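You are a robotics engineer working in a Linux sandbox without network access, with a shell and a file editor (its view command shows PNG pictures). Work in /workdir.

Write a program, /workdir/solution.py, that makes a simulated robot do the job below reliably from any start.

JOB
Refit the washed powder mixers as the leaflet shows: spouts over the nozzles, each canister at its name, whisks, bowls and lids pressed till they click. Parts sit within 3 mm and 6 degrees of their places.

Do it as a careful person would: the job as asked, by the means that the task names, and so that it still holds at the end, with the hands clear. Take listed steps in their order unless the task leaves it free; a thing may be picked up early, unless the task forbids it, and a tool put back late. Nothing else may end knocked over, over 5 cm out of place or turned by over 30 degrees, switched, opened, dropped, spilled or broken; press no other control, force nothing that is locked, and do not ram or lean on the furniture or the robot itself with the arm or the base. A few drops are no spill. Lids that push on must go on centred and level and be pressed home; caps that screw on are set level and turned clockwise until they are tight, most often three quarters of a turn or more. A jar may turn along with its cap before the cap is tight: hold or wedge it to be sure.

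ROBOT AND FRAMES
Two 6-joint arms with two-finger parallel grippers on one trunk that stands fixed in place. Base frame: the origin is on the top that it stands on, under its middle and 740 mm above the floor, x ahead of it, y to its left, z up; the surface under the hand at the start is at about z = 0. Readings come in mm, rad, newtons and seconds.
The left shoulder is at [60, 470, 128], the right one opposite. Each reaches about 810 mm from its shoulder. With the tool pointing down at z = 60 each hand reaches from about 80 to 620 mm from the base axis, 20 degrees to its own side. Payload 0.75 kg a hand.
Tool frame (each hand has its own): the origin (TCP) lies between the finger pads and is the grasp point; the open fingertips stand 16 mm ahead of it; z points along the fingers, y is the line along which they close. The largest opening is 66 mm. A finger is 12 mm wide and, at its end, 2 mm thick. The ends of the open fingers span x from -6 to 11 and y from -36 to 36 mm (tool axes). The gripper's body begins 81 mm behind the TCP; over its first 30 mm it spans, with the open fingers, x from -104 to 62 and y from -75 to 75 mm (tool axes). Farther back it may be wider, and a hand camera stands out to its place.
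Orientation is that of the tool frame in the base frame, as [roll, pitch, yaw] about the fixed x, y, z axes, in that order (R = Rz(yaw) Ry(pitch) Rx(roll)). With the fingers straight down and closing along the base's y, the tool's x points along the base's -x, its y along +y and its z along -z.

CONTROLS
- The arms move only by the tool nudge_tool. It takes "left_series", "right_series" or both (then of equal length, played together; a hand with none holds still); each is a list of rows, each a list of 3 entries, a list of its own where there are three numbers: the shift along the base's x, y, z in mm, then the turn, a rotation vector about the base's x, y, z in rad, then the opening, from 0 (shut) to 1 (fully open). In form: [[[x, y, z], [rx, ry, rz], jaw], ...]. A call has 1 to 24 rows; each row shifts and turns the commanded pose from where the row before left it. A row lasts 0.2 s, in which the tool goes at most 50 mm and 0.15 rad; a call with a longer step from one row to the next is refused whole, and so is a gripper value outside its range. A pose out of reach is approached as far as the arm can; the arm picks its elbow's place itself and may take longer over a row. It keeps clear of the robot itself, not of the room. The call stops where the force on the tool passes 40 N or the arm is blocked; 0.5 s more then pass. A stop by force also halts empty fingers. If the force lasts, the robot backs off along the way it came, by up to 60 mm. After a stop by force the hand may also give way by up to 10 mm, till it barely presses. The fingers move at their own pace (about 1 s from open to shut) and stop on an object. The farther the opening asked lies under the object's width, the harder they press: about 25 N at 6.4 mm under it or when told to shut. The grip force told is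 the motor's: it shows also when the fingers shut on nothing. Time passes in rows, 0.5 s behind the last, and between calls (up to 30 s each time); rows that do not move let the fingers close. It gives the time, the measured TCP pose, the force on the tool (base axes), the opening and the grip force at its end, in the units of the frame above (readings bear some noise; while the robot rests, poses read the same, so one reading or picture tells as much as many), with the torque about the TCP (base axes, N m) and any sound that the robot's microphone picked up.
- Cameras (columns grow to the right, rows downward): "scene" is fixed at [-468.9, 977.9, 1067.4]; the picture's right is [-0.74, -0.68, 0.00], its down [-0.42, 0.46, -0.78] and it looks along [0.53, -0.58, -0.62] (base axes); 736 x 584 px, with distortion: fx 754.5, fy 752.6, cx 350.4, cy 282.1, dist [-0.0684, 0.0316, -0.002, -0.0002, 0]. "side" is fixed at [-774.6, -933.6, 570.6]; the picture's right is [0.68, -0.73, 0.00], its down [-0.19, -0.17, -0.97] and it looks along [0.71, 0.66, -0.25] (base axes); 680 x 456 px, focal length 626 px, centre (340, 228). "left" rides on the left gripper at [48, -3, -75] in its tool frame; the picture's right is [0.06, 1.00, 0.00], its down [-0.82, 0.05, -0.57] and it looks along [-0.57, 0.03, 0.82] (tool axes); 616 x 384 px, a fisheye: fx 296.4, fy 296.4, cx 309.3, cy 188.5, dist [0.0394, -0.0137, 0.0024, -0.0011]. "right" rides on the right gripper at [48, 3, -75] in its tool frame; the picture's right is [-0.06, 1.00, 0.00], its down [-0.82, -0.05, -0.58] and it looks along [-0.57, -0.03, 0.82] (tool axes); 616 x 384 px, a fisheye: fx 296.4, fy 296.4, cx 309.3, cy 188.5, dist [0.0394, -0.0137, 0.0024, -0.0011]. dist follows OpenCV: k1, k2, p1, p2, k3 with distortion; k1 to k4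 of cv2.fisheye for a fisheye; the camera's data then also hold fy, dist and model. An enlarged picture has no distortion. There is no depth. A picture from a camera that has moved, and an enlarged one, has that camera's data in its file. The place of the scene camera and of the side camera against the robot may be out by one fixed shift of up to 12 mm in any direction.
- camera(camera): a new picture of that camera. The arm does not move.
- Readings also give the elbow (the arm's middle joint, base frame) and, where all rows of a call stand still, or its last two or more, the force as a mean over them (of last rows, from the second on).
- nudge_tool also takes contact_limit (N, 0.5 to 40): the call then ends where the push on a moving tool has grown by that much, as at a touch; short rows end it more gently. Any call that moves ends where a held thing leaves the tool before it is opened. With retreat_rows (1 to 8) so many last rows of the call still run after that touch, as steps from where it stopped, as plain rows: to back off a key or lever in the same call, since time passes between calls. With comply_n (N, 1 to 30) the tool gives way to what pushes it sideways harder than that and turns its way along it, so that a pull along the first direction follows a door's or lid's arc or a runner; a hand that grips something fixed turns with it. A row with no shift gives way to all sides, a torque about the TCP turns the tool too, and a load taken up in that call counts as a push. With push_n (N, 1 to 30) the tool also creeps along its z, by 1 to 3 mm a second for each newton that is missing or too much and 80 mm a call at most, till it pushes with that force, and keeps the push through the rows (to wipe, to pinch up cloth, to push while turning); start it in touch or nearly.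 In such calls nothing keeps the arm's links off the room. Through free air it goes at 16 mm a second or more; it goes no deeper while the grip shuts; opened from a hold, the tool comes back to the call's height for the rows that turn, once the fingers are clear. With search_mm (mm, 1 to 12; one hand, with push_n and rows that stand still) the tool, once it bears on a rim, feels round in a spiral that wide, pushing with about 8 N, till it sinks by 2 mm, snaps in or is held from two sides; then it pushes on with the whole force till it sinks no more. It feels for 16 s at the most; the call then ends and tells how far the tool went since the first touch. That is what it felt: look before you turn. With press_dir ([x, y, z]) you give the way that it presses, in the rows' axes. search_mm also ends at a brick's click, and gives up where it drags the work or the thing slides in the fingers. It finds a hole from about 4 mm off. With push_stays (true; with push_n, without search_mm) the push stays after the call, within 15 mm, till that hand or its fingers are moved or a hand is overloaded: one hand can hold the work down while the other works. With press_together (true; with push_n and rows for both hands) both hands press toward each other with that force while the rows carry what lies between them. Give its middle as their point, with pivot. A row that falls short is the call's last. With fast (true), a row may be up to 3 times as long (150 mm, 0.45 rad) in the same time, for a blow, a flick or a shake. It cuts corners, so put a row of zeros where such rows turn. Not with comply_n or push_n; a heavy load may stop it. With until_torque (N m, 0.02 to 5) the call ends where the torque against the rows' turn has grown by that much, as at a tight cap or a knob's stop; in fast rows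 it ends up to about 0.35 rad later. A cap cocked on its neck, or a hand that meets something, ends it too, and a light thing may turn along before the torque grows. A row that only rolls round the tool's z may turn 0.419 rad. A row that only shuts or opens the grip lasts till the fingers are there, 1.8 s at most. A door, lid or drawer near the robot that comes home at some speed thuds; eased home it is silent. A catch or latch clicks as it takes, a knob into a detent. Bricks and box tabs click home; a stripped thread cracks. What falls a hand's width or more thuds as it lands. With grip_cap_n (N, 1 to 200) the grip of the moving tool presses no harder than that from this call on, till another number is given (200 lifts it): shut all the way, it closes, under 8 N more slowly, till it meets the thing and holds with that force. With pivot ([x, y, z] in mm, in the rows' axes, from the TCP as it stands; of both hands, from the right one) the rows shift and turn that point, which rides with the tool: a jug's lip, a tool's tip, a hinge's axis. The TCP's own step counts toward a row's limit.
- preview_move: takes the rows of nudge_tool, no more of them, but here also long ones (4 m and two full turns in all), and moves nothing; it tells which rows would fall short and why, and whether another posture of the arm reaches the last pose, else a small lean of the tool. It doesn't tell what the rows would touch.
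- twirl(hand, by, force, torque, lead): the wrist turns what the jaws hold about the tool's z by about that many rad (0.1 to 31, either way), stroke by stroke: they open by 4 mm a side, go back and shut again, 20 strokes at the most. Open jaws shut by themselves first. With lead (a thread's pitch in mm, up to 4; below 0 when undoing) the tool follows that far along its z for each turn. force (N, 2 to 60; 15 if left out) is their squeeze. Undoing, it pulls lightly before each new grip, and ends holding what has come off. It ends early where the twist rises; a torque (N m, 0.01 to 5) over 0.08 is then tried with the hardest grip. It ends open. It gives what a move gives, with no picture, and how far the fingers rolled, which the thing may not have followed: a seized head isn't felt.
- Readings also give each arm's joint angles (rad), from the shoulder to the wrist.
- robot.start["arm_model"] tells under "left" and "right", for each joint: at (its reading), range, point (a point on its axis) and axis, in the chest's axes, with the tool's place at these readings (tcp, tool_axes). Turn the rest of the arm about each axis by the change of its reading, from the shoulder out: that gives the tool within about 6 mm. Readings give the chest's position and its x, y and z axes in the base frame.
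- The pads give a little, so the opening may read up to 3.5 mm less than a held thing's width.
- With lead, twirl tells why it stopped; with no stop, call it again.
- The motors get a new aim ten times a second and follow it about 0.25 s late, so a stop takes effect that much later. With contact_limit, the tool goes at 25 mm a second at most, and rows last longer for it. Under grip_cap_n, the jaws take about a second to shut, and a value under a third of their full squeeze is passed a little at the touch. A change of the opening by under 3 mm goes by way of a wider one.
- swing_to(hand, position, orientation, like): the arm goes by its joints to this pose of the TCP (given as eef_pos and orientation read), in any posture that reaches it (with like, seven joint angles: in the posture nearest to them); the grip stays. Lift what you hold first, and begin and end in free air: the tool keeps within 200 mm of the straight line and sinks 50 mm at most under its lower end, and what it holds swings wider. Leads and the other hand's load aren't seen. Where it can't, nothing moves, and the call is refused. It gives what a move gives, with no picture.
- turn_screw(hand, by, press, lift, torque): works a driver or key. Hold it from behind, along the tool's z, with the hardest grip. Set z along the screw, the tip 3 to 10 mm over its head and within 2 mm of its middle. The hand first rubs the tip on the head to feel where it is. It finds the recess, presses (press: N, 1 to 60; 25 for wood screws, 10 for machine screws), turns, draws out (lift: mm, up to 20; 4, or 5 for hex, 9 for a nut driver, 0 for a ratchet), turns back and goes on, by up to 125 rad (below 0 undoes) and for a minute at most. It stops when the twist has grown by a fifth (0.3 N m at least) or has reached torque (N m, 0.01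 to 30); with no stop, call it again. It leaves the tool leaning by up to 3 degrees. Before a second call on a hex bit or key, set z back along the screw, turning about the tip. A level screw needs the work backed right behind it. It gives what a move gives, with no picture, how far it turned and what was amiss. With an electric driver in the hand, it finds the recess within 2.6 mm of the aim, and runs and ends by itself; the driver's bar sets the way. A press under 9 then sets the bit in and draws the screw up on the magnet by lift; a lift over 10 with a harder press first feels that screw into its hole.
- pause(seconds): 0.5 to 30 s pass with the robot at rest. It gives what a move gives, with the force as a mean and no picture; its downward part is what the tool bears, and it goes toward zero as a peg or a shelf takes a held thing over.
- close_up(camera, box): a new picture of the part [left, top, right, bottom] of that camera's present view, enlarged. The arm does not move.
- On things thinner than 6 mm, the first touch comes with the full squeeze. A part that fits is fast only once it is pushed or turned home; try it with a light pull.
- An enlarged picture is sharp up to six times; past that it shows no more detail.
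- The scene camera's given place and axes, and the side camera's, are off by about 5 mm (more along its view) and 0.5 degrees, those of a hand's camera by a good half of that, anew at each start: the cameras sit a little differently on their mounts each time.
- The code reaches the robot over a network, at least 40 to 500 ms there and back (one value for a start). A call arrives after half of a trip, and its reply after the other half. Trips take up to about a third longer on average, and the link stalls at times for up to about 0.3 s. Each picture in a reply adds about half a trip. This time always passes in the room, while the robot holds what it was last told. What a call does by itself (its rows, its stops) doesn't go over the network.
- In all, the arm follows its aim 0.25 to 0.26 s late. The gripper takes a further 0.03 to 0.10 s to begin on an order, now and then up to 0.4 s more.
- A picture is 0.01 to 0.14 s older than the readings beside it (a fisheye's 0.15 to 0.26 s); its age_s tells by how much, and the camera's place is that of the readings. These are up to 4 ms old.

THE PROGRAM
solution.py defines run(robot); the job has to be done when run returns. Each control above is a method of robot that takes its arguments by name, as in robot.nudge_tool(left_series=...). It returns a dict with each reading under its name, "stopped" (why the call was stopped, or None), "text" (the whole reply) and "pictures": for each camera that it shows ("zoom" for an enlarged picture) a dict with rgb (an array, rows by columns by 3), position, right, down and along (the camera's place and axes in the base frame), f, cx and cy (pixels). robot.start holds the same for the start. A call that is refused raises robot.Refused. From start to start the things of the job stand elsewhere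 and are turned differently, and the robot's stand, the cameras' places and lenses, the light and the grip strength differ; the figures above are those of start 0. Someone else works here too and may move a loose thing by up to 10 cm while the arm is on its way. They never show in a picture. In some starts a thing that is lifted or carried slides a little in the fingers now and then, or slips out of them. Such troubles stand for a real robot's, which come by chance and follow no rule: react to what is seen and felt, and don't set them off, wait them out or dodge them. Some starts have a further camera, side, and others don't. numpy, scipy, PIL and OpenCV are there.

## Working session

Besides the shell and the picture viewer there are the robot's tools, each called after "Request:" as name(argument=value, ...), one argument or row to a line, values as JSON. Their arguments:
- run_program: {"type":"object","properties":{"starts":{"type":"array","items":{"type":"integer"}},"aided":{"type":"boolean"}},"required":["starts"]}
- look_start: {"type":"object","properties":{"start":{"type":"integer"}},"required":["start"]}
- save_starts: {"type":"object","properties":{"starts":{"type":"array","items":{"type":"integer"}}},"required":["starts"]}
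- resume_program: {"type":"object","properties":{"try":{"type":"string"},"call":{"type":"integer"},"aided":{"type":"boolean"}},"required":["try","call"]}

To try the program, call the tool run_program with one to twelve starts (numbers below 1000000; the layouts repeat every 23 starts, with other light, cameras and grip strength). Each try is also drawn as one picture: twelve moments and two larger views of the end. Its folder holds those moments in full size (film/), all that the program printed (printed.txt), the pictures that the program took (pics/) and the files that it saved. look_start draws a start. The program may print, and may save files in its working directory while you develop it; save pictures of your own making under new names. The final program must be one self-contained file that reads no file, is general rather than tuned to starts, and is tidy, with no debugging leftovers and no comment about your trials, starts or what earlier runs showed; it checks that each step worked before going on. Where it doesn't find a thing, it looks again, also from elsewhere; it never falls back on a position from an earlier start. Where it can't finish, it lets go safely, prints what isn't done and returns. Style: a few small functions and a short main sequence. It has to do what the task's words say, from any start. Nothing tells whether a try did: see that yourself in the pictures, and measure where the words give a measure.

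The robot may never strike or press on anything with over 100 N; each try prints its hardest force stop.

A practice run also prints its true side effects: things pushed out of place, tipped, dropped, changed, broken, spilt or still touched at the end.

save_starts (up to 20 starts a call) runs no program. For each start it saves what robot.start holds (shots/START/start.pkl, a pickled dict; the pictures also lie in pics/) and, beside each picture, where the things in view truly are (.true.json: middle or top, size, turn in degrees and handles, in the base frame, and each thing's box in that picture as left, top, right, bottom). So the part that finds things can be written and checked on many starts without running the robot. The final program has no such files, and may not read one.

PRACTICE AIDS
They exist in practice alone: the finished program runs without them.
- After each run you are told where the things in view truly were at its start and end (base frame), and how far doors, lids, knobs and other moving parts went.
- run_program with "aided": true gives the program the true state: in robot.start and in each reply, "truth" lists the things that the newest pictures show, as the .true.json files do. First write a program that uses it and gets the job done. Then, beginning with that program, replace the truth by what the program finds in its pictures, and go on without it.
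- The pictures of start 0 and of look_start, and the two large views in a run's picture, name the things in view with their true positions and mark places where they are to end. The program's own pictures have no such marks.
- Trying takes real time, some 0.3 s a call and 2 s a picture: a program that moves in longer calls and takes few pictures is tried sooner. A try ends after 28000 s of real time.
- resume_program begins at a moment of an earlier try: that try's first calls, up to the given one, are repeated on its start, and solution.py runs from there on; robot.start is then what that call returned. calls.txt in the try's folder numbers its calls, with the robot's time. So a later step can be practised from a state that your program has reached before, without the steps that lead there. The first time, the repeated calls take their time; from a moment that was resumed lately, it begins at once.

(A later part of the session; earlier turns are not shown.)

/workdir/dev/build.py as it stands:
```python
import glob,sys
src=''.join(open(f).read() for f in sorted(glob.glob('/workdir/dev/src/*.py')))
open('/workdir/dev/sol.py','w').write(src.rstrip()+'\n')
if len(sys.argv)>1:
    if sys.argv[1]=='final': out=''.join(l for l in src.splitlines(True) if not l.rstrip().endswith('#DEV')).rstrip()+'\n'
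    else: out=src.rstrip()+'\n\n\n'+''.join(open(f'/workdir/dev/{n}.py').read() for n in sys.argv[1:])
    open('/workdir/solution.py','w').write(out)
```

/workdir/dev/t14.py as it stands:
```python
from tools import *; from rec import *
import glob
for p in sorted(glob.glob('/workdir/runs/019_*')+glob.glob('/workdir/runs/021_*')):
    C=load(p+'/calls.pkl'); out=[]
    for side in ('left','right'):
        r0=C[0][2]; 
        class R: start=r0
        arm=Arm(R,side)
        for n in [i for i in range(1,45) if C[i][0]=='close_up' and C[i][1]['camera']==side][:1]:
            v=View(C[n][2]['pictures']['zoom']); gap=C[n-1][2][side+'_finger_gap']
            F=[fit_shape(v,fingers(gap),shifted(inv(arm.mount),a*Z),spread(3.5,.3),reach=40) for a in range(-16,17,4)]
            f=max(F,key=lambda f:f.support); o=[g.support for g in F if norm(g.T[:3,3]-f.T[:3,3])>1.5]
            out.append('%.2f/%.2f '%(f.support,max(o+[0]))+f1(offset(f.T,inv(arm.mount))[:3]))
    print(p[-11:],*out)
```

```bash
cd /workdir; export OMP_NUM_THREADS=1 OPENBLAS_NUM_THREADS=1; sed -i 's/range(1,45)/range(1,min(45,len(C)))/' dev/t14.py; python3 -u dev/t14.py; df -h /workdir | tail -1; du -sh runs
```

```text
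/019_start1 0.87/0.69 [-0.8 2.0 1.2] 0.91/0.69 [-0.5 0.4 1.0]
019_start10 0.86/0.69 [-0.4 0.3 -3.2] 0.93/0.73 [1.3 0.7 -1.7]
019_start11 0.79/0.68 [-0.3 3.9 6.1] 0.89/0.69 [-0.8 1.6 3.6]
019_start13 0.94/0.69 [-2.9 -2.2 -6.2] 0.93/0.69 [-1.1 -0.1 2.2]
019_start16 0.94/0.72 [0.2 -0.2 -3.0] 0.93/0.68 [1.6 -1.4 5.8]
019_start19 0.93/0.70 [-0.0 -0.1 -0.1] 0.90/0.68 [0.4 1.4 4.5]
/019_start2 0.91/0.68 [-0.0 -1.7 5.4] 0.92/0.66 [1.8 1.0 -1.3]
019_start22 0.93/0.71 [-3.2 -3.6 -1.6] 0.93/0.66 [-0.1 1.0 4.3]
/019_start3 0.87/0.68 [-1.1 2.3 -1.5] 0.92/0.76 [2.9 -1.9 1.8]
/019_start4 0.91/0.70 [0.5 1.7 5.6] 0.94/0.67 [2.3 1.0 6.2]
/019_start7 0.93/0.74 [0.4 -2.5 -2.0] 0.93/0.73 [-1.4 -0.8 4.5]
/019_start8 0.90/0.71 [0.5 -1.7 -0.2] 0.90/0.72 [-0.0 -3.0 -1.8]
021_start23 0.90/0.70 [-0.6 -1.5 4.6] 0.95/0.68 [-0.6 0.5 -0.0]
021_start26 0.87/0.71 [2.5 -0.6 9.8] 0.92/0.69 [0.3 -3.1 -3.5]
/dev/vda        252G  3.8G   78G   5% /
1.7G	runs
```

```bash
cd /workdir; python3 dev/build.py x_run
```

```text
(no output)
```

Request:
run_program(
  starts=[24,49,29,31,37,39,42,44,45,25,27,28],
)

```text
start 24: the program ran to its end; ended at 1259 s after 521 calls; force stops 0; side effects: none; picture: runs/022_start24/film.png
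truly, at the start (base frame, mm): bowl seal middle [294.0, 315.0, 5.0], turned -62.0 degrees; drink nozzle middle [327.0, -162.0, 21.0], turned -81.0 degrees; steam trap middle [514.0, 278.0, 10.0], turned 89.0 degrees; matcha canister middle [330.0, -487.0, 50.0], turned -122.0 degrees; bowl seal middle [436.0, 223.0, 5.0], turned 85.0 degrees; drink nozzle middle [235.0, -189.0, 25.0], turned -167.0 degrees; steam trap middle [64.0, 172.0, 10.0], turned 67.0 degrees; cocoa canister middle [442.0, 425.0, 50.0], turned -176.0 degrees; whisk wheel middle [324.0, 120.0, 13.0], turned -131.0 degrees; mixer bowl middle [366.0, -243.0, 31.0], turned -78.0 degrees; canister lid middle [575.0, -120.0, 14.0], turned -42.0 degrees; whisk wheel middle [552.0, 8.0, 13.0], turned 84.0 degrees; mixer bowl middle [345.0, -357.0, 31.0], turned -88.0 degrees; canister lid middle [535.0, 109.0, 14.0], turned -173.0 degrees; nozzle stand middle [213.0, -182.0, 11.0], turned -79.0 degrees
truly, at the end (base frame, mm): bowl seal middle [315.0, 5.0, 60.0], turned -21.0 degrees; drink nozzle middle [263.0, 5.0, 31.0], turned -171.0 degrees; steam trap middle [315.0, 5.0, 119.0], turned 79.0 degrees; matcha canister middle [391.0, 5.0, 190.0], turned -90.0 degrees; bowl seal middle [315.0, -105.0, 60.0], turned -126.0 degrees; drink nozzle middle [262.0, -105.0, 31.0], turned -37.0 degrees; steam trap middle [315.0, -105.0, 119.0], turned 9.0 degrees; cocoa canister middle [390.0, -104.0, 190.0], turned -90.0 degrees; whisk wheel middle [316.0, 5.0, 79.0], turned -108.0 degrees; mixer bowl middle [301.0, 5.0, 86.0], turned -89.0 degrees; canister lid middle [416.0, -104.0, 247.0], turned -91.0 degrees; whisk wheel middle [316.0, -105.0, 79.0], turned -174.0 degrees; mixer bowl middle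 [301.0, -105.0, 86.0], turned -90.0 degrees; canister lid middle [417.0, 5.0, 247.0], turned -89.0 degrees; nozzle stand middle [213.0, -182.0, 11.0], turned -79.0 degrees

start 49: the program ran to its end; ended at 1595 s after 737 calls; force stops 0; side effects: none; picture: runs/022_start49/film.png
truly, at the start (base frame, mm): bowl seal middle [100.0, -110.0, 5.0], turned 89.0 degrees; drink nozzle middle [100.0, -109.0, 14.0], turned -14.0 degrees; steam trap middle [548.0, 5.0, 10.0], turned 177.0 degrees; matcha canister middle [325.0, -449.0, 50.0], turned 116.0 degrees; bowl seal middle [245.0, 328.0, 5.0], turned -108.0 degrees; drink nozzle middle [84.0, -221.0, 17.0], turned -133.0 degrees; steam trap middle [201.0, 130.0, 10.0], turned 133.0 degrees; cocoa canister middle [419.0, 393.0, 50.0], turned -117.0 degrees; whisk wheel middle [234.0, -64.0, 13.0], turned 120.0 degrees; mixer bowl middle [364.0, -189.0, 31.0], turned 105.0 degrees; canister lid middle [554.0, -229.0, 14.0], turned -11.0 degrees; whisk wheel middle [265.0, 420.0, 13.0], turned -54.0 degrees; mixer bowl middle [371.0, -320.0, 31.0], turned -76.0 degrees; canister lid middle [444.0, 225.0, 14.0], turned 159.0 degrees; nozzle stand middle [255.0, -215.0, 11.0], turned -90.0 degrees
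truly, at the end (base frame, mm): bowl seal middle [315.0, -55.0, 60.0], turned 15.0 degrees; drink nozzle middle [264.0, 56.0, 31.0], turned -57.0 degrees; steam trap middle [315.0, -54.0, 119.0], turned -169.0 degrees; matcha canister middle [321.0, 200.0, 29.0], turned 117.0 degrees; bowl seal middle [315.0, 55.0, 60.0], turned -66.0 degrees; drink nozzle middle [264.0, -56.0, 31.0], turned -38.0 degrees; steam trap middle [314.0, 55.0, 119.0], turned 178.0 degrees; cocoa canister middle [419.0, 393.0, 50.0], turned -117.0 degrees; whisk wheel middle [315.0, -55.0, 78.0], turned 94.0 degrees; mixer bowl middle [301.0, 55.0, 86.0], turned -90.0 degrees; canister lid middle [554.0, -229.0, 14.0], turned -11.0 degrees; whisk wheel middle [316.0, 55.0, 79.0], turned -44.0 degrees; mixer bowl middle [301.0, -52.0, 86.0], turned -104.0 degrees; canister lid middle [450.0, 232.0, 14.0], turned 162.0 degrees; nozzle stand middle [255.0, -215.0, 11.0], turned -90.0 degrees; mixer leaflet middle [647.0, 287.0, 133.0], turned -91.0 degrees

start 29: the program ran to its end; ended at 1337 s after 583 calls; force stops 0; side effects: none; picture: runs/022_start29/film.png
truly, at the start (base frame, mm): bowl seal middle [217.0, 39.0, 5.0], turned 93.0 degrees; drink nozzle middle [120.0, -138.0, 17.0], turned -43.0 degrees; steam trap middle [548.0, 103.0, 10.0], turned -172.0 degrees; matcha canister middle [351.0, -394.0, 50.0], turned -96.0 degrees; bowl seal middle [284.0, 232.0, 5.0], turned -94.0 degrees; drink nozzle middle [107.0, -182.0, 17.0], turned -7.0 degrees; steam trap middle [507.0, 379.0, 10.0], turned 107.0 degrees; cocoa canister middle [237.0, 495.0, 50.0], turned 3.0 degrees; whisk wheel middle [359.0, 260.0, 13.0], turned 108.0 degrees; mixer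 bowl middle [355.0, -140.0, 31.0], turned 104.0 degrees; canister lid middle [552.0, -37.0, 14.0], turned -15.0 degrees; whisk wheel middle [188.0, 104.0, 13.0], turned -99.0 degrees; mixer bowl middle [327.0, -270.0, 31.0], turned -83.0 degrees; canister lid middle [373.0, 380.0, 14.0], turned -91.0 degrees; nozzle stand middle [255.0, -165.0, 11.0], turned -90.0 degrees
truly, at the end (base frame, mm): bowl seal middle [315.0, -5.0, 60.0], turned 22.0 degrees; drink nozzle middle [262.0, 106.0, 31.0], turned -144.0 degrees; steam trap middle [315.0, -5.0, 119.0], turned -136.0 degrees; matcha canister middle [390.0, 105.0, 190.0], turned -90.0 degrees; bowl seal middle [315.0, 105.0, 60.0], turned -58.0 degrees; drink nozzle middle [264.0, -6.0, 31.0], turned 96.0 degrees; steam trap middle [314.0, 105.0, 119.0], turned 114.0 degrees; cocoa canister middle [391.0, -5.0, 190.0], turned -90.0 degrees; whisk wheel middle [316.0, 105.0, 79.0], turned 143.0 degrees; mixer bowl middle [301.0, 105.0, 86.0], turned -90.0 degrees; canister lid middle [747.0, -736.0, 14.0], turned 5.0 degrees; whisk wheel middle [316.0, -5.0, 79.0], turned -175.0 degrees; mixer bowl middle [301.0, -5.0, 86.0], turned -90.0 degrees; canister lid middle [416.0, 105.0, 247.0], turned 90.0 degrees; nozzle stand middle [255.0, -165.0, 11.0], turned -90.0 degrees; mixer leaflet middle [680.0, 409.0, 133.0], turned -92.0 degrees

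start 31: the program ran to its end; ended at 1842 s after 681 calls; force stops 0; side effects: none; picture: runs/022_start31/film.png
truly, at the start (base frame, mm): bowl seal middle [335.0, 375.0, 5.0], turned 35.0 degrees; drink nozzle middle [201.0, -85.0, 17.0], turned -171.0 degrees; steam trap middle [204.0, 79.0, 10.0], turned -175.0 degrees; matcha canister middle [394.0, -412.0, 50.0], turned 74.0 degrees; bowl seal middle [579.0, 66.0, 5.0], turned -177.0 degrees; drink nozzle middle [124.0, -209.0, 17.0], turned -148.0 degrees; steam trap middle [465.0, 383.0, 10.0], turned 3.0 degrees; cocoa canister middle [333.0, 455.0, 50.0], turned -92.0 degrees; whisk wheel middle [295.0, 165.0, 13.0], turned -164.0 degrees; mixer bowl middle [359.0, -174.0, 31.0], turned 179.0 degrees; canister lid middle [590.0, -43.0, 14.0], turned 34.0 degrees; whisk wheel middle [362.0, 228.0, 13.0], turned 137.0 degrees; mixer bowl middle [403.0, -302.0, 31.0], turned -96.0 degrees; canister lid middle [505.0, 239.0, 14.0], turned -1.0 degrees; nozzle stand middle [255.0, -215.0, 11.0], turned -90.0 degrees
truly, at the end (base frame, mm): bowl seal middle [315.0, 55.0, 60.0], turned -37.0 degrees; drink nozzle middle [262.0, 54.0, 31.0], turned -96.0 degrees; steam trap middle [314.0, -55.0, 119.0], turned -172.0 degrees; matcha canister middle [250.0, 293.0, 28.0], turned 120.0 degrees; drink nozzle middle [263.0, -56.0, 31.0], turned -51.0 degrees; steam trap middle [315.0, 55.0, 119.0], turned -7.0 degrees; cocoa canister middle [333.0, 455.0, 50.0], turned -92.0 degrees; whisk wheel middle [315.0, -55.0, 79.0], turned -153.0 degrees; mixer bowl middle [301.0, 55.0, 86.0], turned -89.0 degrees; canister lid middle [590.0, -43.0, 14.0], turned 34.0 degrees; whisk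 wheel middle [315.0, 55.0, 78.0], turned 162.0 degrees; mixer bowl middle [301.0, -55.0, 86.0], turned -90.0 degrees; canister lid middle [505.0, 239.0, 14.0], turned -1.0 degrees; nozzle stand middle [255.0, -215.0, 11.0], turned -90.0 degrees; mixer leaflet middle [661.0, 340.0, 133.0], turned -91.0 degrees

start 37: the program ran to its end; ended at 260 s after 107 calls; force stops 0; side effects: none; picture: runs/022_start37/film.png
truly, at the start (base frame, mm): bowl seal middle [277.0, 226.0, 5.0], turned -173.0 degrees; drink nozzle middle [162.0, -64.0, 17.0], turned 9.0 degrees; steam trap middle [469.0, 388.0, 10.0], turned -93.0 degrees; matcha canister middle [194.0, -380.0, 50.0], turned -19.0 degrees; bowl seal middle [216.0, 254.0, 5.0], turned -176.0 degrees; drink nozzle middle [183.0, -257.0, 17.0], turned 13.0 degrees; steam trap middle [351.0, 383.0, 10.0], turned -108.0 degrees; cocoa canister middle [253.0, 416.0, 50.0], turned 175.0 degrees; whisk wheel middle [470.0, 15.0, 13.0], turned 124.0 degrees; mixer bowl middle [330.0, -115.0, 31.0], turned 103.0 degrees; canister lid middle [496.0, -123.0, 14.0], turned 0.0 degrees; whisk wheel middle [38.0, 203.0, 13.0], turned -145.0 degrees; mixer bowl middle [344.0, -251.0, 31.0], turned -83.0 degrees; canister lid middle [431.0, 227.0, 14.0], turned 98.0 degrees; nozzle stand middle [205.0, -165.0, 11.0], turned -90.0 degrees
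truly, at the end (base frame, mm): bowl seal middle [268.0, -6.0, 65.0], turned -144.0 degrees; drink nozzle middle [162.0, -64.0, 17.0], turned 9.0 degrees; steam trap middle [469.0, 388.0, 10.0], turned -93.0 degrees; matcha canister middle [194.0, -380.0, 50.0], turned -19.0 degrees; bowl seal middle [265.0, 105.0, 60.0], turned -123.0 degrees; drink nozzle middle [183.0, -257.0, 17.0], turned 13.0 degrees; steam trap middle [351.0, 383.0, 10.0], turned -108.0 degrees; cocoa canister middle [253.0, 416.0, 50.0], turned 175.0 degrees; whisk wheel middle [470.0, 15.0, 13.0], turned 124.0 degrees; mixer bowl middle [330.0, -115.0, 31.0], turned 103.0 degrees; canister lid middle [496.0, -123.0, 14.0], turned 0.0 degrees; whisk wheel middle [265.0, 105.0, 78.0], turned -45.0 degrees; mixer bowl middle [344.0, -251.0, 31.0], turned -83.0 degrees; canister lid middle [431.0, 227.0, 14.0], turned 98.0 degrees; mixer leaflet middle [631.0, 371.0, 133.0], turned -89.0 degrees

start 39: the program ran to its end; ended at 1477 s after 576 calls; force stops 7, the hardest at 52 N; side effects: none; picture: runs/022_start39/film.png
truly, at the start (base frame, mm): bowl seal middle [405.0, 311.0, 5.0], turned 152.0 degrees; drink nozzle middle [242.0, -78.0, 10.0], turned 77.0 degrees; steam trap middle [572.0, 35.0, 10.0], turned 146.0 degrees; matcha canister middle [311.0, -376.0, 50.0], turned -1.0 degrees; bowl seal middle [198.0, 38.0, 5.0], turned -113.0 degrees; drink nozzle middle [233.0, -276.0, 10.0], turned -137.0 degrees; steam trap middle [104.0, 107.0, 10.0], turned 179.0 degrees; cocoa canister middle [302.0, 509.0, 50.0], turned 136.0 degrees; whisk wheel middle [416.0, 214.0, 13.0], turned 85.0 degrees; mixer bowl middle [347.0, -112.0, 31.0], turned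 -165.0 degrees; canister lid middle [565.0, -133.0, 14.0], turned -80.0 degrees; whisk wheel middle [283.0, 302.0, 13.0], turned 148.0 degrees; mixer bowl middle [429.0, -267.0, 31.0], turned -79.0 degrees; canister lid middle [471.0, 407.0, 14.0], turned 58.0 degrees; nozzle stand middle [224.0, -205.0, 11.0], turned -76.0 degrees
truly, at the end (base frame, mm): bowl seal middle [315.0, 105.0, 60.0], turned 167.0 degrees; drink nozzle middle [264.0, 106.0, 31.0], turned -122.0 degrees; steam trap middle [315.0, -4.0, 119.0], turned 117.0 degrees; matcha canister middle [391.0, 106.0, 190.0], turned -90.0 degrees; bowl seal middle [315.0, -5.0, 60.0], turned -145.0 degrees; drink nozzle middle [169.0, 19.0, 10.0], turned -76.0 degrees; steam trap middle [314.0, 105.0, 119.0], turned -119.0 degrees; cocoa canister middle [391.0, -5.0, 190.0], turned -91.0 degrees; whisk wheel middle [315.0, -5.0, 79.0], turned -127.0 degrees; mixer bowl middle [301.0, 102.0, 86.0], turned -77.0 degrees; canister lid middle [417.0, -5.0, 247.0], turned -90.0 degrees; whisk wheel middle [316.0, 105.0, 79.0], turned -174.0 degrees; mixer bowl middle [301.0, -5.0, 86.0], turned -90.0 degrees; canister lid middle [417.0, 106.0, 247.0], turned -90.0 degrees; nozzle stand middle [224.0, -205.0, 11.0], turned -76.0 degrees

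start 42: the program ran to its end; ended at 1533 s after 687 calls; force stops 0; side effects: none; picture: runs/022_start42/film.png
truly, at the start (base frame, mm): bowl seal middle [242.0, 168.0, 5.0], turned 76.0 degrees; drink nozzle middle [259.0, -115.0, 17.0], turned 79.0 degrees; steam trap middle [563.0, -14.0, 10.0], turned -157.0 degrees; matcha canister middle [362.0, -449.0, 50.0], turned 77.0 degrees; bowl seal middle [109.0, 232.0, 5.0], turned -132.0 degrees; drink nozzle middle [159.0, -159.0, 17.0], turned 47.0 degrees; steam trap middle [268.0, 271.0, 10.0], turned 24.0 degrees; cocoa canister middle [282.0, 463.0, 50.0], turned -46.0 degrees; whisk wheel middle [529.0, 126.0, 13.0], turned 144.0 degrees; mixer bowl middle [363.0, -196.0, 31.0], turned -82.0 degrees; canister lid middle [539.0, -224.0, 14.0], turned -34.0 degrees; whisk wheel middle [153.0, 103.0, 13.0], turned -8.0 degrees; mixer bowl middle [351.0, -302.0, 31.0], turned -166.0 degrees; canister lid middle [449.0, 368.0, 14.0], turned -160.0 degrees; nozzle stand middle [255.0, -215.0, 11.0], turned -90.0 degrees
truly, at the end (base frame, mm): bowl seal middle [315.0, -55.0, 60.0], turned -21.0 degrees; drink nozzle middle [264.0, 55.0, 31.0], turned 15.0 degrees; steam trap middle [315.0, -56.0, 119.0], turned -112.0 degrees; matcha canister middle [87.0, 70.0, 28.0], turned 153.0 degrees; bowl seal middle [315.0, 55.0, 60.0], turned -56.0 degrees; drink nozzle middle [264.0, -55.0, 31.0], turned 160.0 degrees; steam trap middle [315.0, 56.0, 119.0], turned 51.0 degrees; cocoa canister middle [282.0, 463.0, 50.0], turned -46.0 degrees; whisk wheel middle [315.0, 55.0, 78.0], turned -110.0 degrees; mixer bowl middle [301.0, 55.0, 86.0], turned -89.0 degrees; canister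 lid middle [539.0, -224.0, 14.0], turned -34.0 degrees; whisk wheel middle [315.0, -55.0, 78.0], turned -88.0 degrees; mixer bowl middle [301.0, -55.0, 86.0], turned -89.0 degrees; canister lid middle [449.0, 368.0, 14.0], turned -160.0 degrees; nozzle stand middle [255.0, -215.0, 11.0], turned -90.0 degrees

start 44: the program ran to its end; ended at 1214 s after 506 calls; force stops 0; side effects: none; picture: runs/022_start44/film.png
truly, at the start (base frame, mm): bowl seal middle [82.0, -31.0, 5.0], turned 8.0 degrees; drink nozzle middle [156.0, -109.0, 17.0], turned 110.0 degrees; steam trap middle [22.0, 260.0, 10.0], turned -88.0 degrees; matcha canister middle [370.0, -370.0, 50.0], turned 87.0 degrees; bowl seal middle [143.0, 187.0, 5.0], turned 137.0 degrees; drink nozzle middle [74.0, -108.0, 17.0], turned -79.0 degrees; steam trap middle [536.0, 16.0, 10.0], turned -41.0 degrees; cocoa canister middle [412.0, 527.0, 50.0], turned -128.0 degrees; whisk wheel middle [153.0, 32.0, 13.0], turned -117.0 degrees; mixer bowl middle [319.0, -135.0, 31.0], turned 171.0 degrees; canister lid middle [464.0, -162.0, 14.0], turned -137.0 degrees; whisk wheel middle [481.0, 114.0, 13.0], turned 64.0 degrees; mixer bowl middle [302.0, -273.0, 31.0], turned -180.0 degrees; canister lid middle [443.0, 336.0, 14.0], turned -36.0 degrees; nozzle stand middle [205.0, -165.0, 11.0], turned -90.0 degrees; mixer leaflet middle [629.0, 395.0, 133.0], turned -90.0 degrees
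truly, at the end (base frame, mm): bowl seal middle [265.0, -5.0, 60.0], turned 152.0 degrees; drink nozzle middle [213.0, 106.0, 31.0], turned 180.0 degrees; steam trap middle [265.0, 106.0, 119.0], turned -4.0 degrees; matcha canister middle [341.0, 105.0, 190.0], turned -90.0 degrees; bowl seal middle [265.0, 105.0, 60.0], turned -146.0 degrees; drink nozzle middle [214.0, -5.0, 31.0], turned 21.0 degrees; steam trap middle [265.0, -5.0, 119.0], turned -26.0 degrees; cocoa canister middle [341.0, -5.0, 190.0], turned -90.0 degrees; whisk wheel middle [266.0, -5.0, 79.0], turned 161.0 degrees; mixer bowl middle [251.0, 105.0, 86.0], turned -90.0 degrees; canister lid middle [368.0, -5.0, 247.0], turned 90.0 degrees; whisk wheel middle [265.0, 105.0, 79.0], turned 127.0 degrees; mixer bowl middle [251.0, -4.0, 86.0], turned -93.0 degrees; canister lid middle [367.0, 105.0, 247.0], turned -90.0 degrees; mixer leaflet middle [629.0, 395.0, 133.0], turned -90.0 degrees

start 45: the program ran to its end; ended at 1708 s after 655 calls; force stops 8, the hardest at 47 N; side effects: none; picture: runs/022_start45/film.png
truly, at the start (base frame, mm): bowl seal middle [326.0, 386.0, 5.0], turned 119.0 degrees; drink nozzle middle [200.0, -80.0, 17.0], turned -49.0 degrees; steam trap middle [319.0, 252.0, 10.0], turned -57.0 degrees; matcha canister middle [251.0, -369.0, 50.0], turned -62.0 degrees; bowl seal middle [122.0, 125.0, 5.0], turned 50.0 degrees; drink nozzle middle [142.0, -50.0, 25.0], turned 97.0 degrees; steam trap middle [503.0, 155.0, 10.0], turned -68.0 degrees; cocoa canister middle [311.0, 514.0, 50.0], turned -89.0 degrees; whisk wheel middle [143.0, 194.0, 13.0], turned 139.0 degrees; mixer bowl middle [381.0, -125.0, 31.0], turned -22.0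 degrees; canister lid middle [556.0, 37.0, 14.0], turned 145.0 degrees; whisk wheel middle [137.0, 268.0, 13.0], turned -68.0 degrees; mixer bowl middle [265.0, -211.0, 31.0], turned -105.0 degrees; canister lid middle [441.0, 297.0, 14.0], turned 6.0 degrees; nozzle stand middle [124.0, -41.0, 11.0], turned -108.0 degrees
truly, at the end (base frame, mm): bowl seal middle [265.0, 105.0, 60.0], turned 137.0 degrees; drink nozzle middle [213.0, -5.0, 33.0], turned 72.0 degrees; steam trap middle [265.0, 105.0, 119.0], turned -37.0 degrees; matcha canister middle [340.0, 106.0, 190.0], turned -90.0 degrees; bowl seal middle [265.0, -5.0, 60.0], turned -34.0 degrees; drink nozzle middle [213.0, 106.0, 31.0], turned 2.0 degrees; steam trap middle [264.0, -5.0, 119.0], turned -117.0 degrees; cocoa canister middle [224.0, -102.0, 37.0], turned -109.0 degrees; whisk wheel middle [265.0, -5.0, 78.0], turned -143.0 degrees; mixer bowl middle [251.0, 105.0, 86.0], turned -90.0 degrees; canister lid middle [331.0, -145.0, 14.0], turned -90.0 degrees; whisk wheel middle [266.0, 105.0, 79.0], turned -1.0 degrees; mixer bowl middle [251.0, -5.0, 86.0], turned -90.0 degrees; canister lid middle [366.0, 106.0, 247.0], turned 90.0 degrees; mixer leaflet middle [630.0, 427.0, 133.0], turned -90.0 degrees

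start 25: the program ran to its end; ended at 1198 s after 505 calls; force stops 0; side effects: none; picture: runs/022_start25/film.png
truly, at the start (base frame, mm): bowl seal middle [119.0, 31.0, 5.0], turned 50.0 degrees; drink nozzle middle [202.0, -65.0, 17.0], turned -50.0 degrees; steam trap middle [583.0, 98.0, 10.0], turned -92.0 degrees; matcha canister middle [263.0, -412.0, 50.0], turned -56.0 degrees; bowl seal middle [227.0, 317.0, 5.0], turned -112.0 degrees; drink nozzle middle [149.0, -200.0, 25.0], turned -99.0 degrees; steam trap middle [222.0, 410.0, 10.0], turned -175.0 degrees; cocoa canister middle [376.0, 432.0, 50.0], turned 59.0 degrees; whisk wheel middle [121.0, -64.0, 13.0], turned -37.0 degrees; mixer bowl middle [382.0, -111.0, 31.0], turned -11.0 degrees; canister lid middle [540.0, -137.0, 14.0], turned -9.0 degrees; whisk wheel middle [59.0, 306.0, 13.0], turned -174.0 degrees; mixer bowl middle [274.0, -158.0, 31.0], turned -131.0 degrees; canister lid middle [370.0, 246.0, 14.0], turned -2.0 degrees; nozzle stand middle [153.0, -174.0, 11.0], turned -99.0 degrees
truly, at the end (base frame, mm): bowl seal middle [265.0, -5.0, 60.0], turned -33.0 degrees; drink nozzle middle [213.0, 105.0, 31.0], turned -111.0 degrees; steam trap middle [265.0, -4.0, 119.0], turned -107.0 degrees; matcha canister middle [340.0, 106.0, 190.0], turned -90.0 degrees; bowl seal middle [265.0, 105.0, 60.0], turned -57.0 degrees; drink nozzle middle [212.0, -6.0, 31.0], turned 5.0 degrees; steam trap middle [265.0, 104.0, 119.0], turned -159.0 degrees; cocoa canister middle [340.0, -5.0, 190.0], turned -90.0 degrees; whisk wheel middle [266.0, -5.0, 79.0], turned -122.0 degrees; mixer bowl middle [251.0, 105.0, 86.0], turned -89.0 degrees; canister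 lid middle [366.0, -5.0, 247.0], turned -90.0 degrees; whisk wheel middle [265.0, 105.0, 79.0], turned -81.0 degrees; mixer bowl middle [251.0, -5.0, 86.0], turned -90.0 degrees; canister lid middle [366.0, 106.0, 247.0], turned 90.0 degrees; mixer leaflet middle [622.0, 420.0, 133.0], turned -91.0 degrees

start 27: the program ran to its end; ended at 1081 s after 456 calls; force stops 0; side effects: none; picture: runs/022_start27/film.png
truly, at the start (base frame, mm): bowl seal middle [229.0, 270.0, 5.0], turned 104.0 degrees; drink nozzle middle [243.0, -238.0, 17.0], turned 56.0 degrees; steam trap middle [20.0, 135.0, 10.0], turned 95.0 degrees; matcha canister middle [461.0, -354.0, 50.0], turned -142.0 degrees; bowl seal middle [359.0, 192.0, 5.0], turned -161.0 degrees; drink nozzle middle [117.0, -135.0, 25.0], turned 119.0 degrees; steam trap middle [347.0, 271.0, 10.0], turned -99.0 degrees; cocoa canister middle [215.0, 474.0, 50.0], turned 178.0 degrees; whisk wheel middle [155.0, 49.0, 13.0], turned 48.0 degrees; mixer bowl middle [297.0, -91.0, 31.0], turned -103.0 degrees; canister lid middle [557.0, -113.0, 14.0], turned -48.0 degrees; whisk wheel middle [401.0, 389.0, 13.0], turned 142.0 degrees; mixer bowl middle [359.0, -207.0, 31.0], turned -104.0 degrees; canister lid middle [463.0, 240.0, 14.0], turned 175.0 degrees; nozzle stand middle [101.0, -97.0, 11.0], turned -87.0 degrees
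truly, at the end (base frame, mm): bowl seal middle [265.0, -5.0, 60.0], turned -152.0 degrees; drink nozzle middle [213.0, -5.0, 31.0], turned -179.0 degrees; steam trap middle [265.0, -4.0, 119.0], turned 162.0 degrees; matcha canister middle [341.0, 106.0, 190.0], turned -90.0 degrees; bowl seal middle [265.0, 105.0, 60.0], turned -42.0 degrees; drink nozzle middle [212.0, 106.0, 31.0], turned -154.0 degrees; steam trap middle [265.0, 105.0, 119.0], turned -83.0 degrees; cocoa canister middle [340.0, -6.0, 190.0], turned -90.0 degrees; whisk wheel middle [265.0, -5.0, 78.0], turned -26.0 degrees; mixer bowl middle [251.0, 105.0, 86.0], turned -90.0 degrees; canister lid middle [366.0, -6.0, 247.0], turned -90.0 degrees; whisk wheel middle [265.0, 105.0, 78.0], turned 154.0 degrees; mixer bowl middle [251.0, -5.0, 86.0], turned -90.0 degrees; canister lid middle [367.0, 106.0, 247.0], turned -90.0 degrees; mixer leaflet middle [626.0, 393.0, 133.0], turned -89.0 degrees

start 28: the program ran to its end; ended at 358 s after 141 calls; force stops 0; side effects: none; picture: runs/022_start28/film.png
truly, at the start (base frame, mm): bowl seal middle [318.0, 231.0, 5.0], turned 41.0 degrees; drink nozzle middle [198.0, -115.0, 17.0], turned -137.0 degrees; steam trap middle [408.0, 214.0, 10.0], turned -113.0 degrees; matcha canister middle [362.0, -488.0, 50.0], turned -164.0 degrees; bowl seal middle [495.0, 343.0, 5.0], turned -144.0 degrees; drink nozzle middle [66.0, -88.0, 17.0], turned -29.0 degrees; steam trap middle [579.0, -44.0, 10.0], turned 169.0 degrees; cocoa canister middle [448.0, 465.0, 50.0], turned 113.0 degrees; whisk wheel middle [192.0, 68.0, 13.0], turned 3.0 degrees; mixer bowl middle [369.0, -192.0, 31.0], turned -76.0 degrees; canister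 lid middle [583.0, -154.0, 14.0], turned -170.0 degrees; whisk wheel middle [186.0, 135.0, 13.0], turned 142.0 degrees; mixer bowl middle [357.0, -303.0, 31.0], turned -72.0 degrees; canister lid middle [510.0, 146.0, 14.0], turned -160.0 degrees; nozzle stand middle [255.0, -215.0, 11.0], turned -90.0 degrees; mixer leaflet middle [686.0, 328.0, 133.0], turned -91.0 degrees
truly, at the end (base frame, mm): bowl seal middle [315.0, -55.0, 60.0], turned -106.0 degrees; drink nozzle middle [198.0, -115.0, 17.0], turned -137.0 degrees; steam trap middle [408.0, 214.0, 10.0], turned -113.0 degrees; matcha canister middle [362.0, -488.0, 50.0], turned -164.0 degrees; bowl seal middle [315.0, 55.0, 60.0], turned -128.0 degrees; drink nozzle middle [66.0, -88.0, 17.0], turned -29.0 degrees; steam trap middle [579.0, -44.0, 10.0], turned 169.0 degrees; cocoa canister middle [448.0, 465.0, 50.0], turned 113.0 degrees; whisk wheel middle [192.0, 68.0, 13.0], turned 3.0 degrees; mixer bowl middle [369.0, -192.0, 31.0], turned -76.0 degrees; canister lid middle [583.0, -154.0, 14.0], turned -170.0 degrees; whisk wheel middle [186.0, 135.0, 13.0], turned 142.0 degrees; mixer bowl middle [357.0, -303.0, 31.0], turned -72.0 degrees; canister lid middle [510.0, 146.0, 14.0], turned -160.0 degrees; nozzle stand middle [255.0, -215.0, 11.0], turned -90.0 degrees
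```

```bash
cd /workdir; for s in 49 29 31 37 39 42 45 28 24 44 25 27; do echo "=== $s"; grep -E "Trying|Giving|STOP|LOOKED|Traceback|Error|While|END|path room" runs/022_start$s/log.txt | cut -c1-130 | uniq -c | head -14; done
```

```text
=== 49
      1     STOP 88 stopped in row 6 (right hand): it sank and bears again, or is held from two sides; the commanded pose is now the measu
      1     STOP 116 stopped in row 6 (left hand): it sank and bears again, or is held from two sides; the commanded pose is now the measu
      1   path room -1
      1   path room -10
      1 Trying again: no clear way for the hand
      1   path room -5
      1 Trying again: the matcha canister is not where it was
      1   LOOKED FOR matcha canister ('[89.0 -273.9 -1.7]', '[0.0 0.0 1.0]', np.float64(0.48507229696527554))
      1     STOP 414 stopped in row 23 (left hand): the held thing left the tool; the commanded pose is now the measured one
      1 Trying again: stopped in row 23 (left hand): the held thing left the tool; the commanded pose is now the measured one
      1   LOOKED FOR matcha canister ('[326.1 170.7 0.4]', '[-0.0 0.0 1.0]', np.float64(0.15564308085000675))
      1 Trying again: the matcha canister is not where it was
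      1   LOOKED FOR matcha canister ('[325.0 173.1 -0.3]', '[-0.0 -0.0 1.0]', np.float64(0.16158023412491707))
      1 Trying again: the matcha canister is not where it was
=== 29
      1 Trying again: the seal is not where it was
      1   LOOKED FOR seal ('[183.9 -8.3 -0.6]', '[-0.0 0.0 1.0]', np.float64(0.47723515493931795))
      1     STOP 95 stopped in row 6 (left hand): it sank and bears again, or is held from two sides; the commanded pose is now the measur
      1     STOP 204 stopped in row 6 (left hand): it sank and bears again, or is held from two sides; the commanded pose is now the measu
      1   path room -2
      1   path room -10
      1 Trying again: no clear way for the hand
      1   path room -5
      1     STOP 451 stopped in row 6 (left hand): it sank and bears again, or is held from two sides; the commanded pose is now the measu
      1     STOP 520 stopped in row 6 (right hand): it sank and bears again, or is held from two sides; the commanded pose is now the meas
      1 Trying again: the lid does not go home
      1 Trying again: the lid is not where it was
      9 Trying again: a move was refused: row 1 steps farther than a row can; nothing moved
      1 Giving up: the lid could not be fitted
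=== 31
      1     STOP 55 stopped in row 6 (left hand): it sank and bears again, or is held from two sides; the commanded pose is now the measur
      1   path room -8
      1   path room -7
      1     STOP 100 stopped in row 6 (right hand): it sank and bears again, or is held from two sides; the commanded pose is now the meas
      1   path room -0
      1     STOP 354 stopped in row 10 (left hand): the held thing left the tool; the commanded pose is now the measured one
      1 Trying again: the matcha canister is not in the fingers
      1   LOOKED FOR matcha canister ('[286.4 289.0 -0.1]', '[-0.0 -0.0 1.0]', np.float64(0.1693862092555792))
      1 Trying again: the matcha canister is not where it was
      1   LOOKED FOR matcha canister None
      1 Trying again: a matcha canister cannot be found
      1   LOOKED FOR matcha canister None
      1 Trying again: a matcha canister cannot be found
      1   LOOKED FOR matcha canister None
=== 37
      1     STOP 56 stopped in row 6 (left hand): it sank and bears again, or is held from two sides; the commanded pose is now the measur
      1     STOP 79 stopped in row 6 (left hand): it sank and bears again, or is held from two sides; the commanded pose is now the measur
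      1   path room -10
      1 Trying again: no clear way for the hand
      1   path room -10
      1 Trying again: no clear way for the hand
      1   path room -10
      1 Trying again: no clear way for the hand
      1   path room -10
      1 Trying again: no clear way for the hand
      1   path room -10
      1 Trying again: no clear way for the hand
      1   path room -10
      1 Trying again: no clear way for the hand
=== 39
      1     STOP 55 stopped in row 6 (right hand): it sank and bears again, or is held from two sides; the commanded pose is now the measu
      1   path room -3
      1 Trying again: the nozzle did not come up
      1   LOOKED FOR nozzle ('[232.4 -260.2 6.2]', '[0.2 -0.9 0.2]', np.float64(0.6229840262451302))
      1     STOP 189 stopped in row 7 (right hand): the force on the tool passed its limit at 52 N (the readings are from after the stop);
      1 Trying again: stopped in row 7 (right hand): the force on the tool passed its limit at 52 N (the readings are from after the stop)
      1     STOP 195 stopped in row 11 (right hand): the force on the tool passed its limit at 47 N (the readings are from after the stop)
      1 Trying again: stopped in row 11 (right hand): the force on the tool passed its limit at 47 N (the readings are from after the stop
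      1     STOP 202 stopped in row 7 (right hand): the force on the tool passed its limit at 47 N (the readings are from after the stop);
      1 Trying again: stopped in row 7 (right hand): the force on the tool passed its limit at 47 N (the readings are from after the stop)
      1     STOP 209 stopped in row 7 (right hand): the force on the tool passed its limit at 48 N (the readings are from after the stop);
      1 Trying again: stopped in row 7 (right hand): the force on the tool passed its limit at 48 N (the readings are from after the stop)
      1     STOP 215 stopped in row 11 (right hand): the force on the tool passed its limit at 40 N (the readings are from after the stop)
      1 Trying again: stopped in row 11 (right hand): the force on the tool passed its limit at 40 N (the readings are from after the stop
=== 42
      1     STOP 58 stopped in row 6 (left hand): it sank and bears again, or is held from two sides; the commanded pose is now the measur
      1   path room -3
      1     STOP 236 stopped in row 6 (right hand): it sank and bears again, or is held from two sides; the commanded pose is now the meas
      1   path room -1
      1   path room -10
      1 Trying again: no clear way for the hand
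      1   path room -5
      1   path room -1
      1 Trying again: the matcha canister is not in its seat
      1   LOOKED FOR matcha canister ('[121.5 85.1 8.1]', '[-0.0 -0.0 1.0]', np.float64(0.1748053130826914))
      1 Trying again: the matcha canister is not where it was
      1   LOOKED FOR matcha canister None
      1 Trying again: a matcha canister cannot be found
      1   LOOKED FOR matcha canister None
=== 45
      1   path room -2
      1     STOP 109 stopped in row 6 (left hand): it sank and bears again, or is held from two sides; the commanded pose is now the measu
      1     STOP 269 stopped in row 6 (left hand): it sank and bears again, or is held from two sides; the commanded pose is now the measu
      1   path room -1
      1     STOP 291 stopped in row 11 (left hand): the arm was blocked; the commanded pose is now the measured one
      1 Trying again: stopped in row 11 (left hand): the arm was blocked; the commanded pose is now the measured one
      1   path room -10
      1 Trying again: no clear way for the hand
      1     STOP 383 stopped in row 1 (left hand): the held thing left the tool; the commanded pose is now the measured one
      1   LOOKED FOR cocoa canister ('[329.0 514.5 -1.2]', '[-0.0 0.0 1.0]', np.float64(0.2134233557058512))
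      1   path room -10
      1 Trying again: no clear way for the hand
      1   path room -4
      1   path room -6
=== 28
      1   path room -3
      1   path room -2
      1     STOP 80 stopped in row 6 (left hand): it sank and bears again, or is held from two sides; the commanded pose is now the measur
      1 Trying again: the seal does not sit right
      1     STOP 93 stopped in row 10 (right hand): the held thing left the tool; the commanded pose is now the measured one
      1 Trying again: the seal did not come up
      1 Trying again: the seal is not in the fingers
      1   LOOKED FOR seal ('[347.7 -80.0 -0.1]', '[-0.0 0.0 1.0]', np.float64(0.27875462538710105))
      8 Trying again: no hand can get at the seal
      1 Giving up: the seal could not be fitted
      1 END real 467 cpu 38 calls 141
=== 24
      1   path room -2
      1     STOP 77 stopped in row 19 (left hand): the arm was blocked (hand on something outside); the commanded pose is now the measured
      1 Trying again: stopped in row 19 (left hand): the arm was blocked (hand on something outside); the commanded pose is now the measur
      1 Trying again: the whisk is not where it was
      1   LOOKED FOR whisk ('[404.3 156.1 0.2]', '[-0.0 0.0 1.0]', np.float64(0.6129685169989009))
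      1   path room -5
      1   path room -7
      1     STOP 200 stopped in row 6 (right hand): it sank and bears again, or is held from two sides; the commanded pose is now the meas
      1   path room -1
      1     STOP 255 stopped in row 6 (right hand): it sank and bears again, or is held from two sides; the commanded pose is now the meas
      1     STOP 356 stopped in row 6 (right hand): it sank and bears again, or is held from two sides; the commanded pose is now the meas
      1   path room -7
      1   path room -10
      1 Trying again: no clear way for the hand
=== 44
      1   path room -4
      1   path room -7
      1     STOP 151 stopped in row 6 (left hand): it sank and bears again, or is held from two sides; the commanded pose is now the measu
      1   path room -3
      1   path room -0
      1   path room -10
      1 Trying again: no clear way for the hand
      1   path room -10
      1 Trying again: no clear way for the hand
      1 END real 1494 cpu 113 calls 506
=== 25
      1 Trying again: the seal is not where it was
      1   LOOKED FOR seal ('[76.3 111.7 -0.1]', '[-0.0 0.0 1.0]', np.float64(0.5300710551374559))
      1 Trying again: the whisk did not come up
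      1   LOOKED FOR whisk ('[70.9 298.5 0.2]', '[-0.0 -0.0 1.0]', np.float64(0.5041356899497792))
      1   path room -0
      1   path room -5
      1     STOP 339 stopped in row 6 (left hand): it sank and bears again, or is held from two sides; the commanded pose is now the measu
      1 Trying again: the cocoa canister is not where it was
      1   LOOKED FOR cocoa canister ('[355.2 447.9 -3.8]', '[0.0 0.0 1.0]', np.float64(0.3494689175542698))
      1   path room -10
      1 Trying again: no clear way for the hand
      1   path room -7
      1 END real 1469 cpu 112 calls 505
=== 27
      1     STOP 45 stopped in row 20 (left hand): the held thing left the tool; the commanded pose is now the measured one
      1 Trying again: the hand was stopped on its way: stopped in row 20 (left hand): the held thing left the tool; the commanded pose is 
      1   LOOKED FOR seal ('[233.4 -73.0 -0.1]', '[-0.0 0.0 1.0]', np.float64(0.267311033581907))
      1   path room -4
      1   path room -3
      1     STOP 170 stopped in row 6 (right hand): it sank and bears again, or is held from two sides; the commanded pose is now the meas
      1   path room -5
      1   path room -10
      1 Trying again: no clear way for the hand
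      1     STOP 365 stopped in row 12 (left hand): the held thing left the tool; the commanded pose is now the measured one
      1 Trying again: the cocoa canister did not come up
      1   LOOKED FOR cocoa canister ('[215.5 326.8 -3.1]', '[-0.0 0.0 1.0]', np.float64(0.27222114419666615))
      1   path room -8
      1 END real 1355 cpu 105 calls 456
```

```bash
cd /workdir; for s in 49 31; do echo "=== $s"; sed -n '/TAKE matcha/,$p' runs/022_start$s/log.txt | cut -c1-170 | head -52; done
```

```text
=== 49
TAKE matcha canister right call 344 cost 0.0 lean 0 width 55.8 direct False
  see matcha canister 346 sup 0.82 768 [1.1 2.3 2.3 0.1 -0.2 -0.1]
  settle 2.0,-55.0/2.3 1.3,1.7/0.8
  see matcha canister 348 sup 0.79 792 [0.1 -0.3 0.4 -0.0 -0.1 -0.1]
  settle 1.6,-21.5/0.9 1.5,0.9/0.4 1.3,1.2/0.2
  gap 55.0 24.1 [0.3 -0.2 1.4 -0.2 0.2 -0.0]
  held 353 sup 0.76 805 [-1.5 -1.1 0.3 -0.3 0.2 0.0] 2 gap 55.0
  stopover cost 1.0
  turn cost 0.0
  held 355 sup 0.72 723 [0.1 -0.1 -0.1 0.0 -0.1 -0.1] 2 gap 55.0
  settle 7.7,-34.2/1.5 0.2,0.5/0.4
   set down [0.2 0.8 -0.4 0.4 -0.2 0.3] F [0.2 2.1 10.3] gap 55.0
   open [-0.8 -0.6 -0.7 0.2 -0.0 0.2] F [1.0 3.4 0.6] gap 65.9
TAKE matcha canister left call 360 cost 1.1 lean 30 width 55.8 direct True
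  see matcha canister 363 sup 0.12 1043 [4.4 8.7 -0.5 0.7 1.4 -0.8]
Trying again: the matcha canister is not where it was
  LOOKED FOR matcha canister ('[89.0 -273.9 -1.7]', '[0.0 0.0 1.0]', np.float64(0.48507229696527554))
TAKE matcha canister right call 370 cost 0.0 lean 0 width 55.8 direct False
  see matcha canister 372 sup 0.75 837 [1.1 1.2 0.5 0.1 -0.4 -0.0]
  settle 2.3,-45.2/1.7 0.4,2.2/0.7
  see matcha canister 374 sup 0.75 786 [0.1 -0.2 0.7 0.1 -0.0 0.0]
  settle 0.2,-20.8/0.8 0.3,0.4/0.2
  gap 55.0 24.4 [0.2 0.5 1.1 0.1 0.2 0.0]
  held 378 sup 0.69 822 [0.3 1.1 0.5 0.3 0.1 0.1] 2 gap 55.0
  stopover cost 1.0
  turn cost 0.0
  held 380 sup 0.70 724 [-0.1 -0.4 -0.0 -0.1 0.0 -0.1] 2 gap 55.0
  settle 1.2,-28.6/0.2 1.1,-1.4/0.7
   set down [1.6 1.5 -0.3 0.6 -0.6 -0.3] F [0.6 0.9 4.9] gap 55.0
   open [-1.1 -1.7 -0.5 0.3 -0.2 -0.3] F [-1.2 0.5 -0.1] gap 65.9
TAKE matcha canister left call 385 cost 1.1 lean 30 width 55.8 direct True
  see matcha canister 388 sup 0.66 989 [-1.8 -2.0 -0.9 -0.2 0.2 0.1]
  settle 25.3,-30.7/2.3 2.0,-0.1/0.4
  see matcha canister 390 sup 0.67 1043 [0.1 0.5 0.3 0.1 -0.1 0.1]
  settle 11.1,-20.7/0.2 0.4,2.3/0.3 1.5,1.4/0.4 1.3,1.2/0.5
  gap 55.0 23.7 [0.6 -1.0 -2.0 -0.3 -0.2 0.4]
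  held 396 sup 0.71 1019 [-0.2 0.3 -0.2 0.1 0.1 -0.2] 2 gap 55.0
  turn cost 0.1
  held 400 sup 0.70 1040 [0.1 -0.2 -0.1 -0.1 -0.0 -0.0] 2 gap 55.0
  mach sup 0.65 1734 [-0.5 -0.1 -0.8 0.1 0.1 0.0]
  settle 288.6,-13.1/138.4 278.8,-15.7/133.1 265.7,-6.3/128.2 256.9,1.3/124.7 242.9,10.0/119.7 222.6,18.4/110.0
  held 411 sup 0.58 1040 [0.1 -0.2 -0.1 -0.1 -0.1 0.1] 6 gap 55.0
  mach sup 0.57 1384 [-0.7 0.3 0.1 0.0 -0.1 0.2]
    STOP 414 stopped in row 23 (left hand): the held thing left the tool; the commanded pose is now the measured one
    HEARD 414 thud
Trying again: stopped in row 23 (left hand): the held thing left the tool; the commanded pose is now the measured one
  LOOKED FOR matcha canister ('[326.1 170.7 0.4]', '[-0.0 0.0 1.0]', np.float64(0.15564308085000675))
TAKE matcha canister left call 453 cost 1.6 lean 30 width 55.8 direct True
  see matcha canister 456 sup 0.15 1108 [-10.1 -13.1 6.0 -1.0 2.5 -2.9]
Trying again: the matcha canister is not where it was
  LOOKED FOR matcha canister ('[325.0 173.1 -0.3]', '[-0.0 -0.0 1.0]', np.float64(0.16158023412491707))
TAKE matcha canister left call 493 cost 1.5 lean 30 width 55.8 direct True
=== 31
TAKE matcha canister right call 304 cost 0.0 lean 0 width 55.8 direct False
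  see matcha canister 306 sup 0.81 861 [1.8 1.2 1.5 -0.2 0.3 -0.3]
  settle 6.6,-56.1/2.4 1.8,-0.8/0.2
  see matcha canister 308 sup 0.81 780 [0.2 -0.3 -0.2 -0.1 -0.1 0.0]
  settle 1.7,-24.6/0.3 0.7,-0.5/0.3
  gap 55.1 22.5 [1.0 -0.8 0.0 0.2 -0.2 -0.1]
  held 312 sup 0.75 727 [-0.1 -0.3 0.3 -0.1 -0.1 0.0] 2 gap 55.1
  stopover cost 1.0
  turn cost 0.0
  held 314 sup 0.76 731 [0.1 0.0 -0.0 -0.4 0.2 -0.0] 2 gap 55.1
  settle 6.5,-38.0/1.3 1.6,0.4/0.5
   set down [1.4 0.1 -0.7 0.4 -0.4 -0.4] F [0.4 0.6 5.5] gap 55.1
   open [-0.2 -2.3 -0.5 -0.1 -0.5 0.2] F [0.3 -0.4 1.0] gap 66.0
TAKE matcha canister left call 319 cost 1.0 lean 30 width 55.8 direct True
  see matcha canister 322 sup 0.71 944 [-3.7 -3.0 1.8 -0.6 0.4 -0.3]
  settle 27.1,-27.1/3.3 1.2,-1.2/0.3
  see matcha canister 324 sup 0.73 986 [-0.3 0.2 0.5 0.1 0.0 -0.1]
  settle 11.0,-21.5/0.3 0.9,0.6/0.4
  gap 55.1 22.8 [0.4 -0.1 0.6 0.3 -0.3 -0.5]
  held 328 sup 0.75 965 [0.3 0.8 0.2 0.3 -0.1 -0.1] 2 gap 55.1
  turn cost 0.2
  held 332 sup 0.78 985 [0.1 -0.2 -0.1 -0.0 0.1 0.0] 2 gap 55.1
  mach sup 0.70 1870 [0.7 -0.1 -0.8 -0.4 0.1 0.3]
  settle 277.5,-10.6/142.7 271.2,-13.5/138.8 264.5,-7.5/136.4 257.4,0.2/134.0 248.2,7.8/131.5 239.0,15.1/127.8
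  held 343 sup 0.67 1040 [0.3 -0.1 -0.1 -0.1 -0.2 -0.1] 2 gap 55.1
  mach sup 0.61 2300 [-0.1 0.2 -0.2 0.1 -0.2 -0.1]
  settle 238.5,9.9/127.5 227.6,18.6/122.5 215.6,18.2/117.1 200.2,17.9/109.1 146.6,11.6/79.6 24.9,-13.0/2.6
   over [11.8 21.9 24.4 1.5 0.0 2.1] F [-2.2 7.5 12.8] gap 63.7
    STOP 354 stopped in row 10 (left hand): the held thing left the tool; the commanded pose is now the measured one
   down [-11.6 -13.8 -6.8 0.9 1.9 -1.1] F [-1.5 -0.1 1.9] gap 40.9
   push [-8.6 -16.4 -7.3 -0.2 1.0 -1.3] F [0.9 -4.3 6.1] gap 0.0
Trying again: the matcha canister is not in the fingers
    HEARD 359 thud
  LOOKED FOR matcha canister ('[286.4 289.0 -0.1]', '[-0.0 -0.0 1.0]', np.float64(0.1693862092555792))
TAKE matcha canister left call 365 cost 1.0 lean 30 width 55.8 direct True
  see matcha canister 368 sup 0.17 1047 [-2.1 -7.1 -0.3 -0.5 0.2 -1.0]
Trying again: the matcha canister is not where it was
  LOOKED FOR matcha canister None
Trying again: a matcha canister cannot be found
  LOOKED FOR matcha canister None
Trying again: a matcha canister cannot be found
  LOOKED FOR matcha canister None
Trying again: a matcha canister cannot be found
  LOOKED FOR matcha canister None
Trying again: a matcha canister cannot be found
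  LOOKED FOR matcha canister None
Trying again: a matcha canister cannot be found
  LOOKED FOR matcha canister None
Trying again: a matcha canister cannot be found
  LOOKED FOR matcha canister None
Trying again: a matcha canister cannot be found
  LOOKED FOR matcha canister None
```

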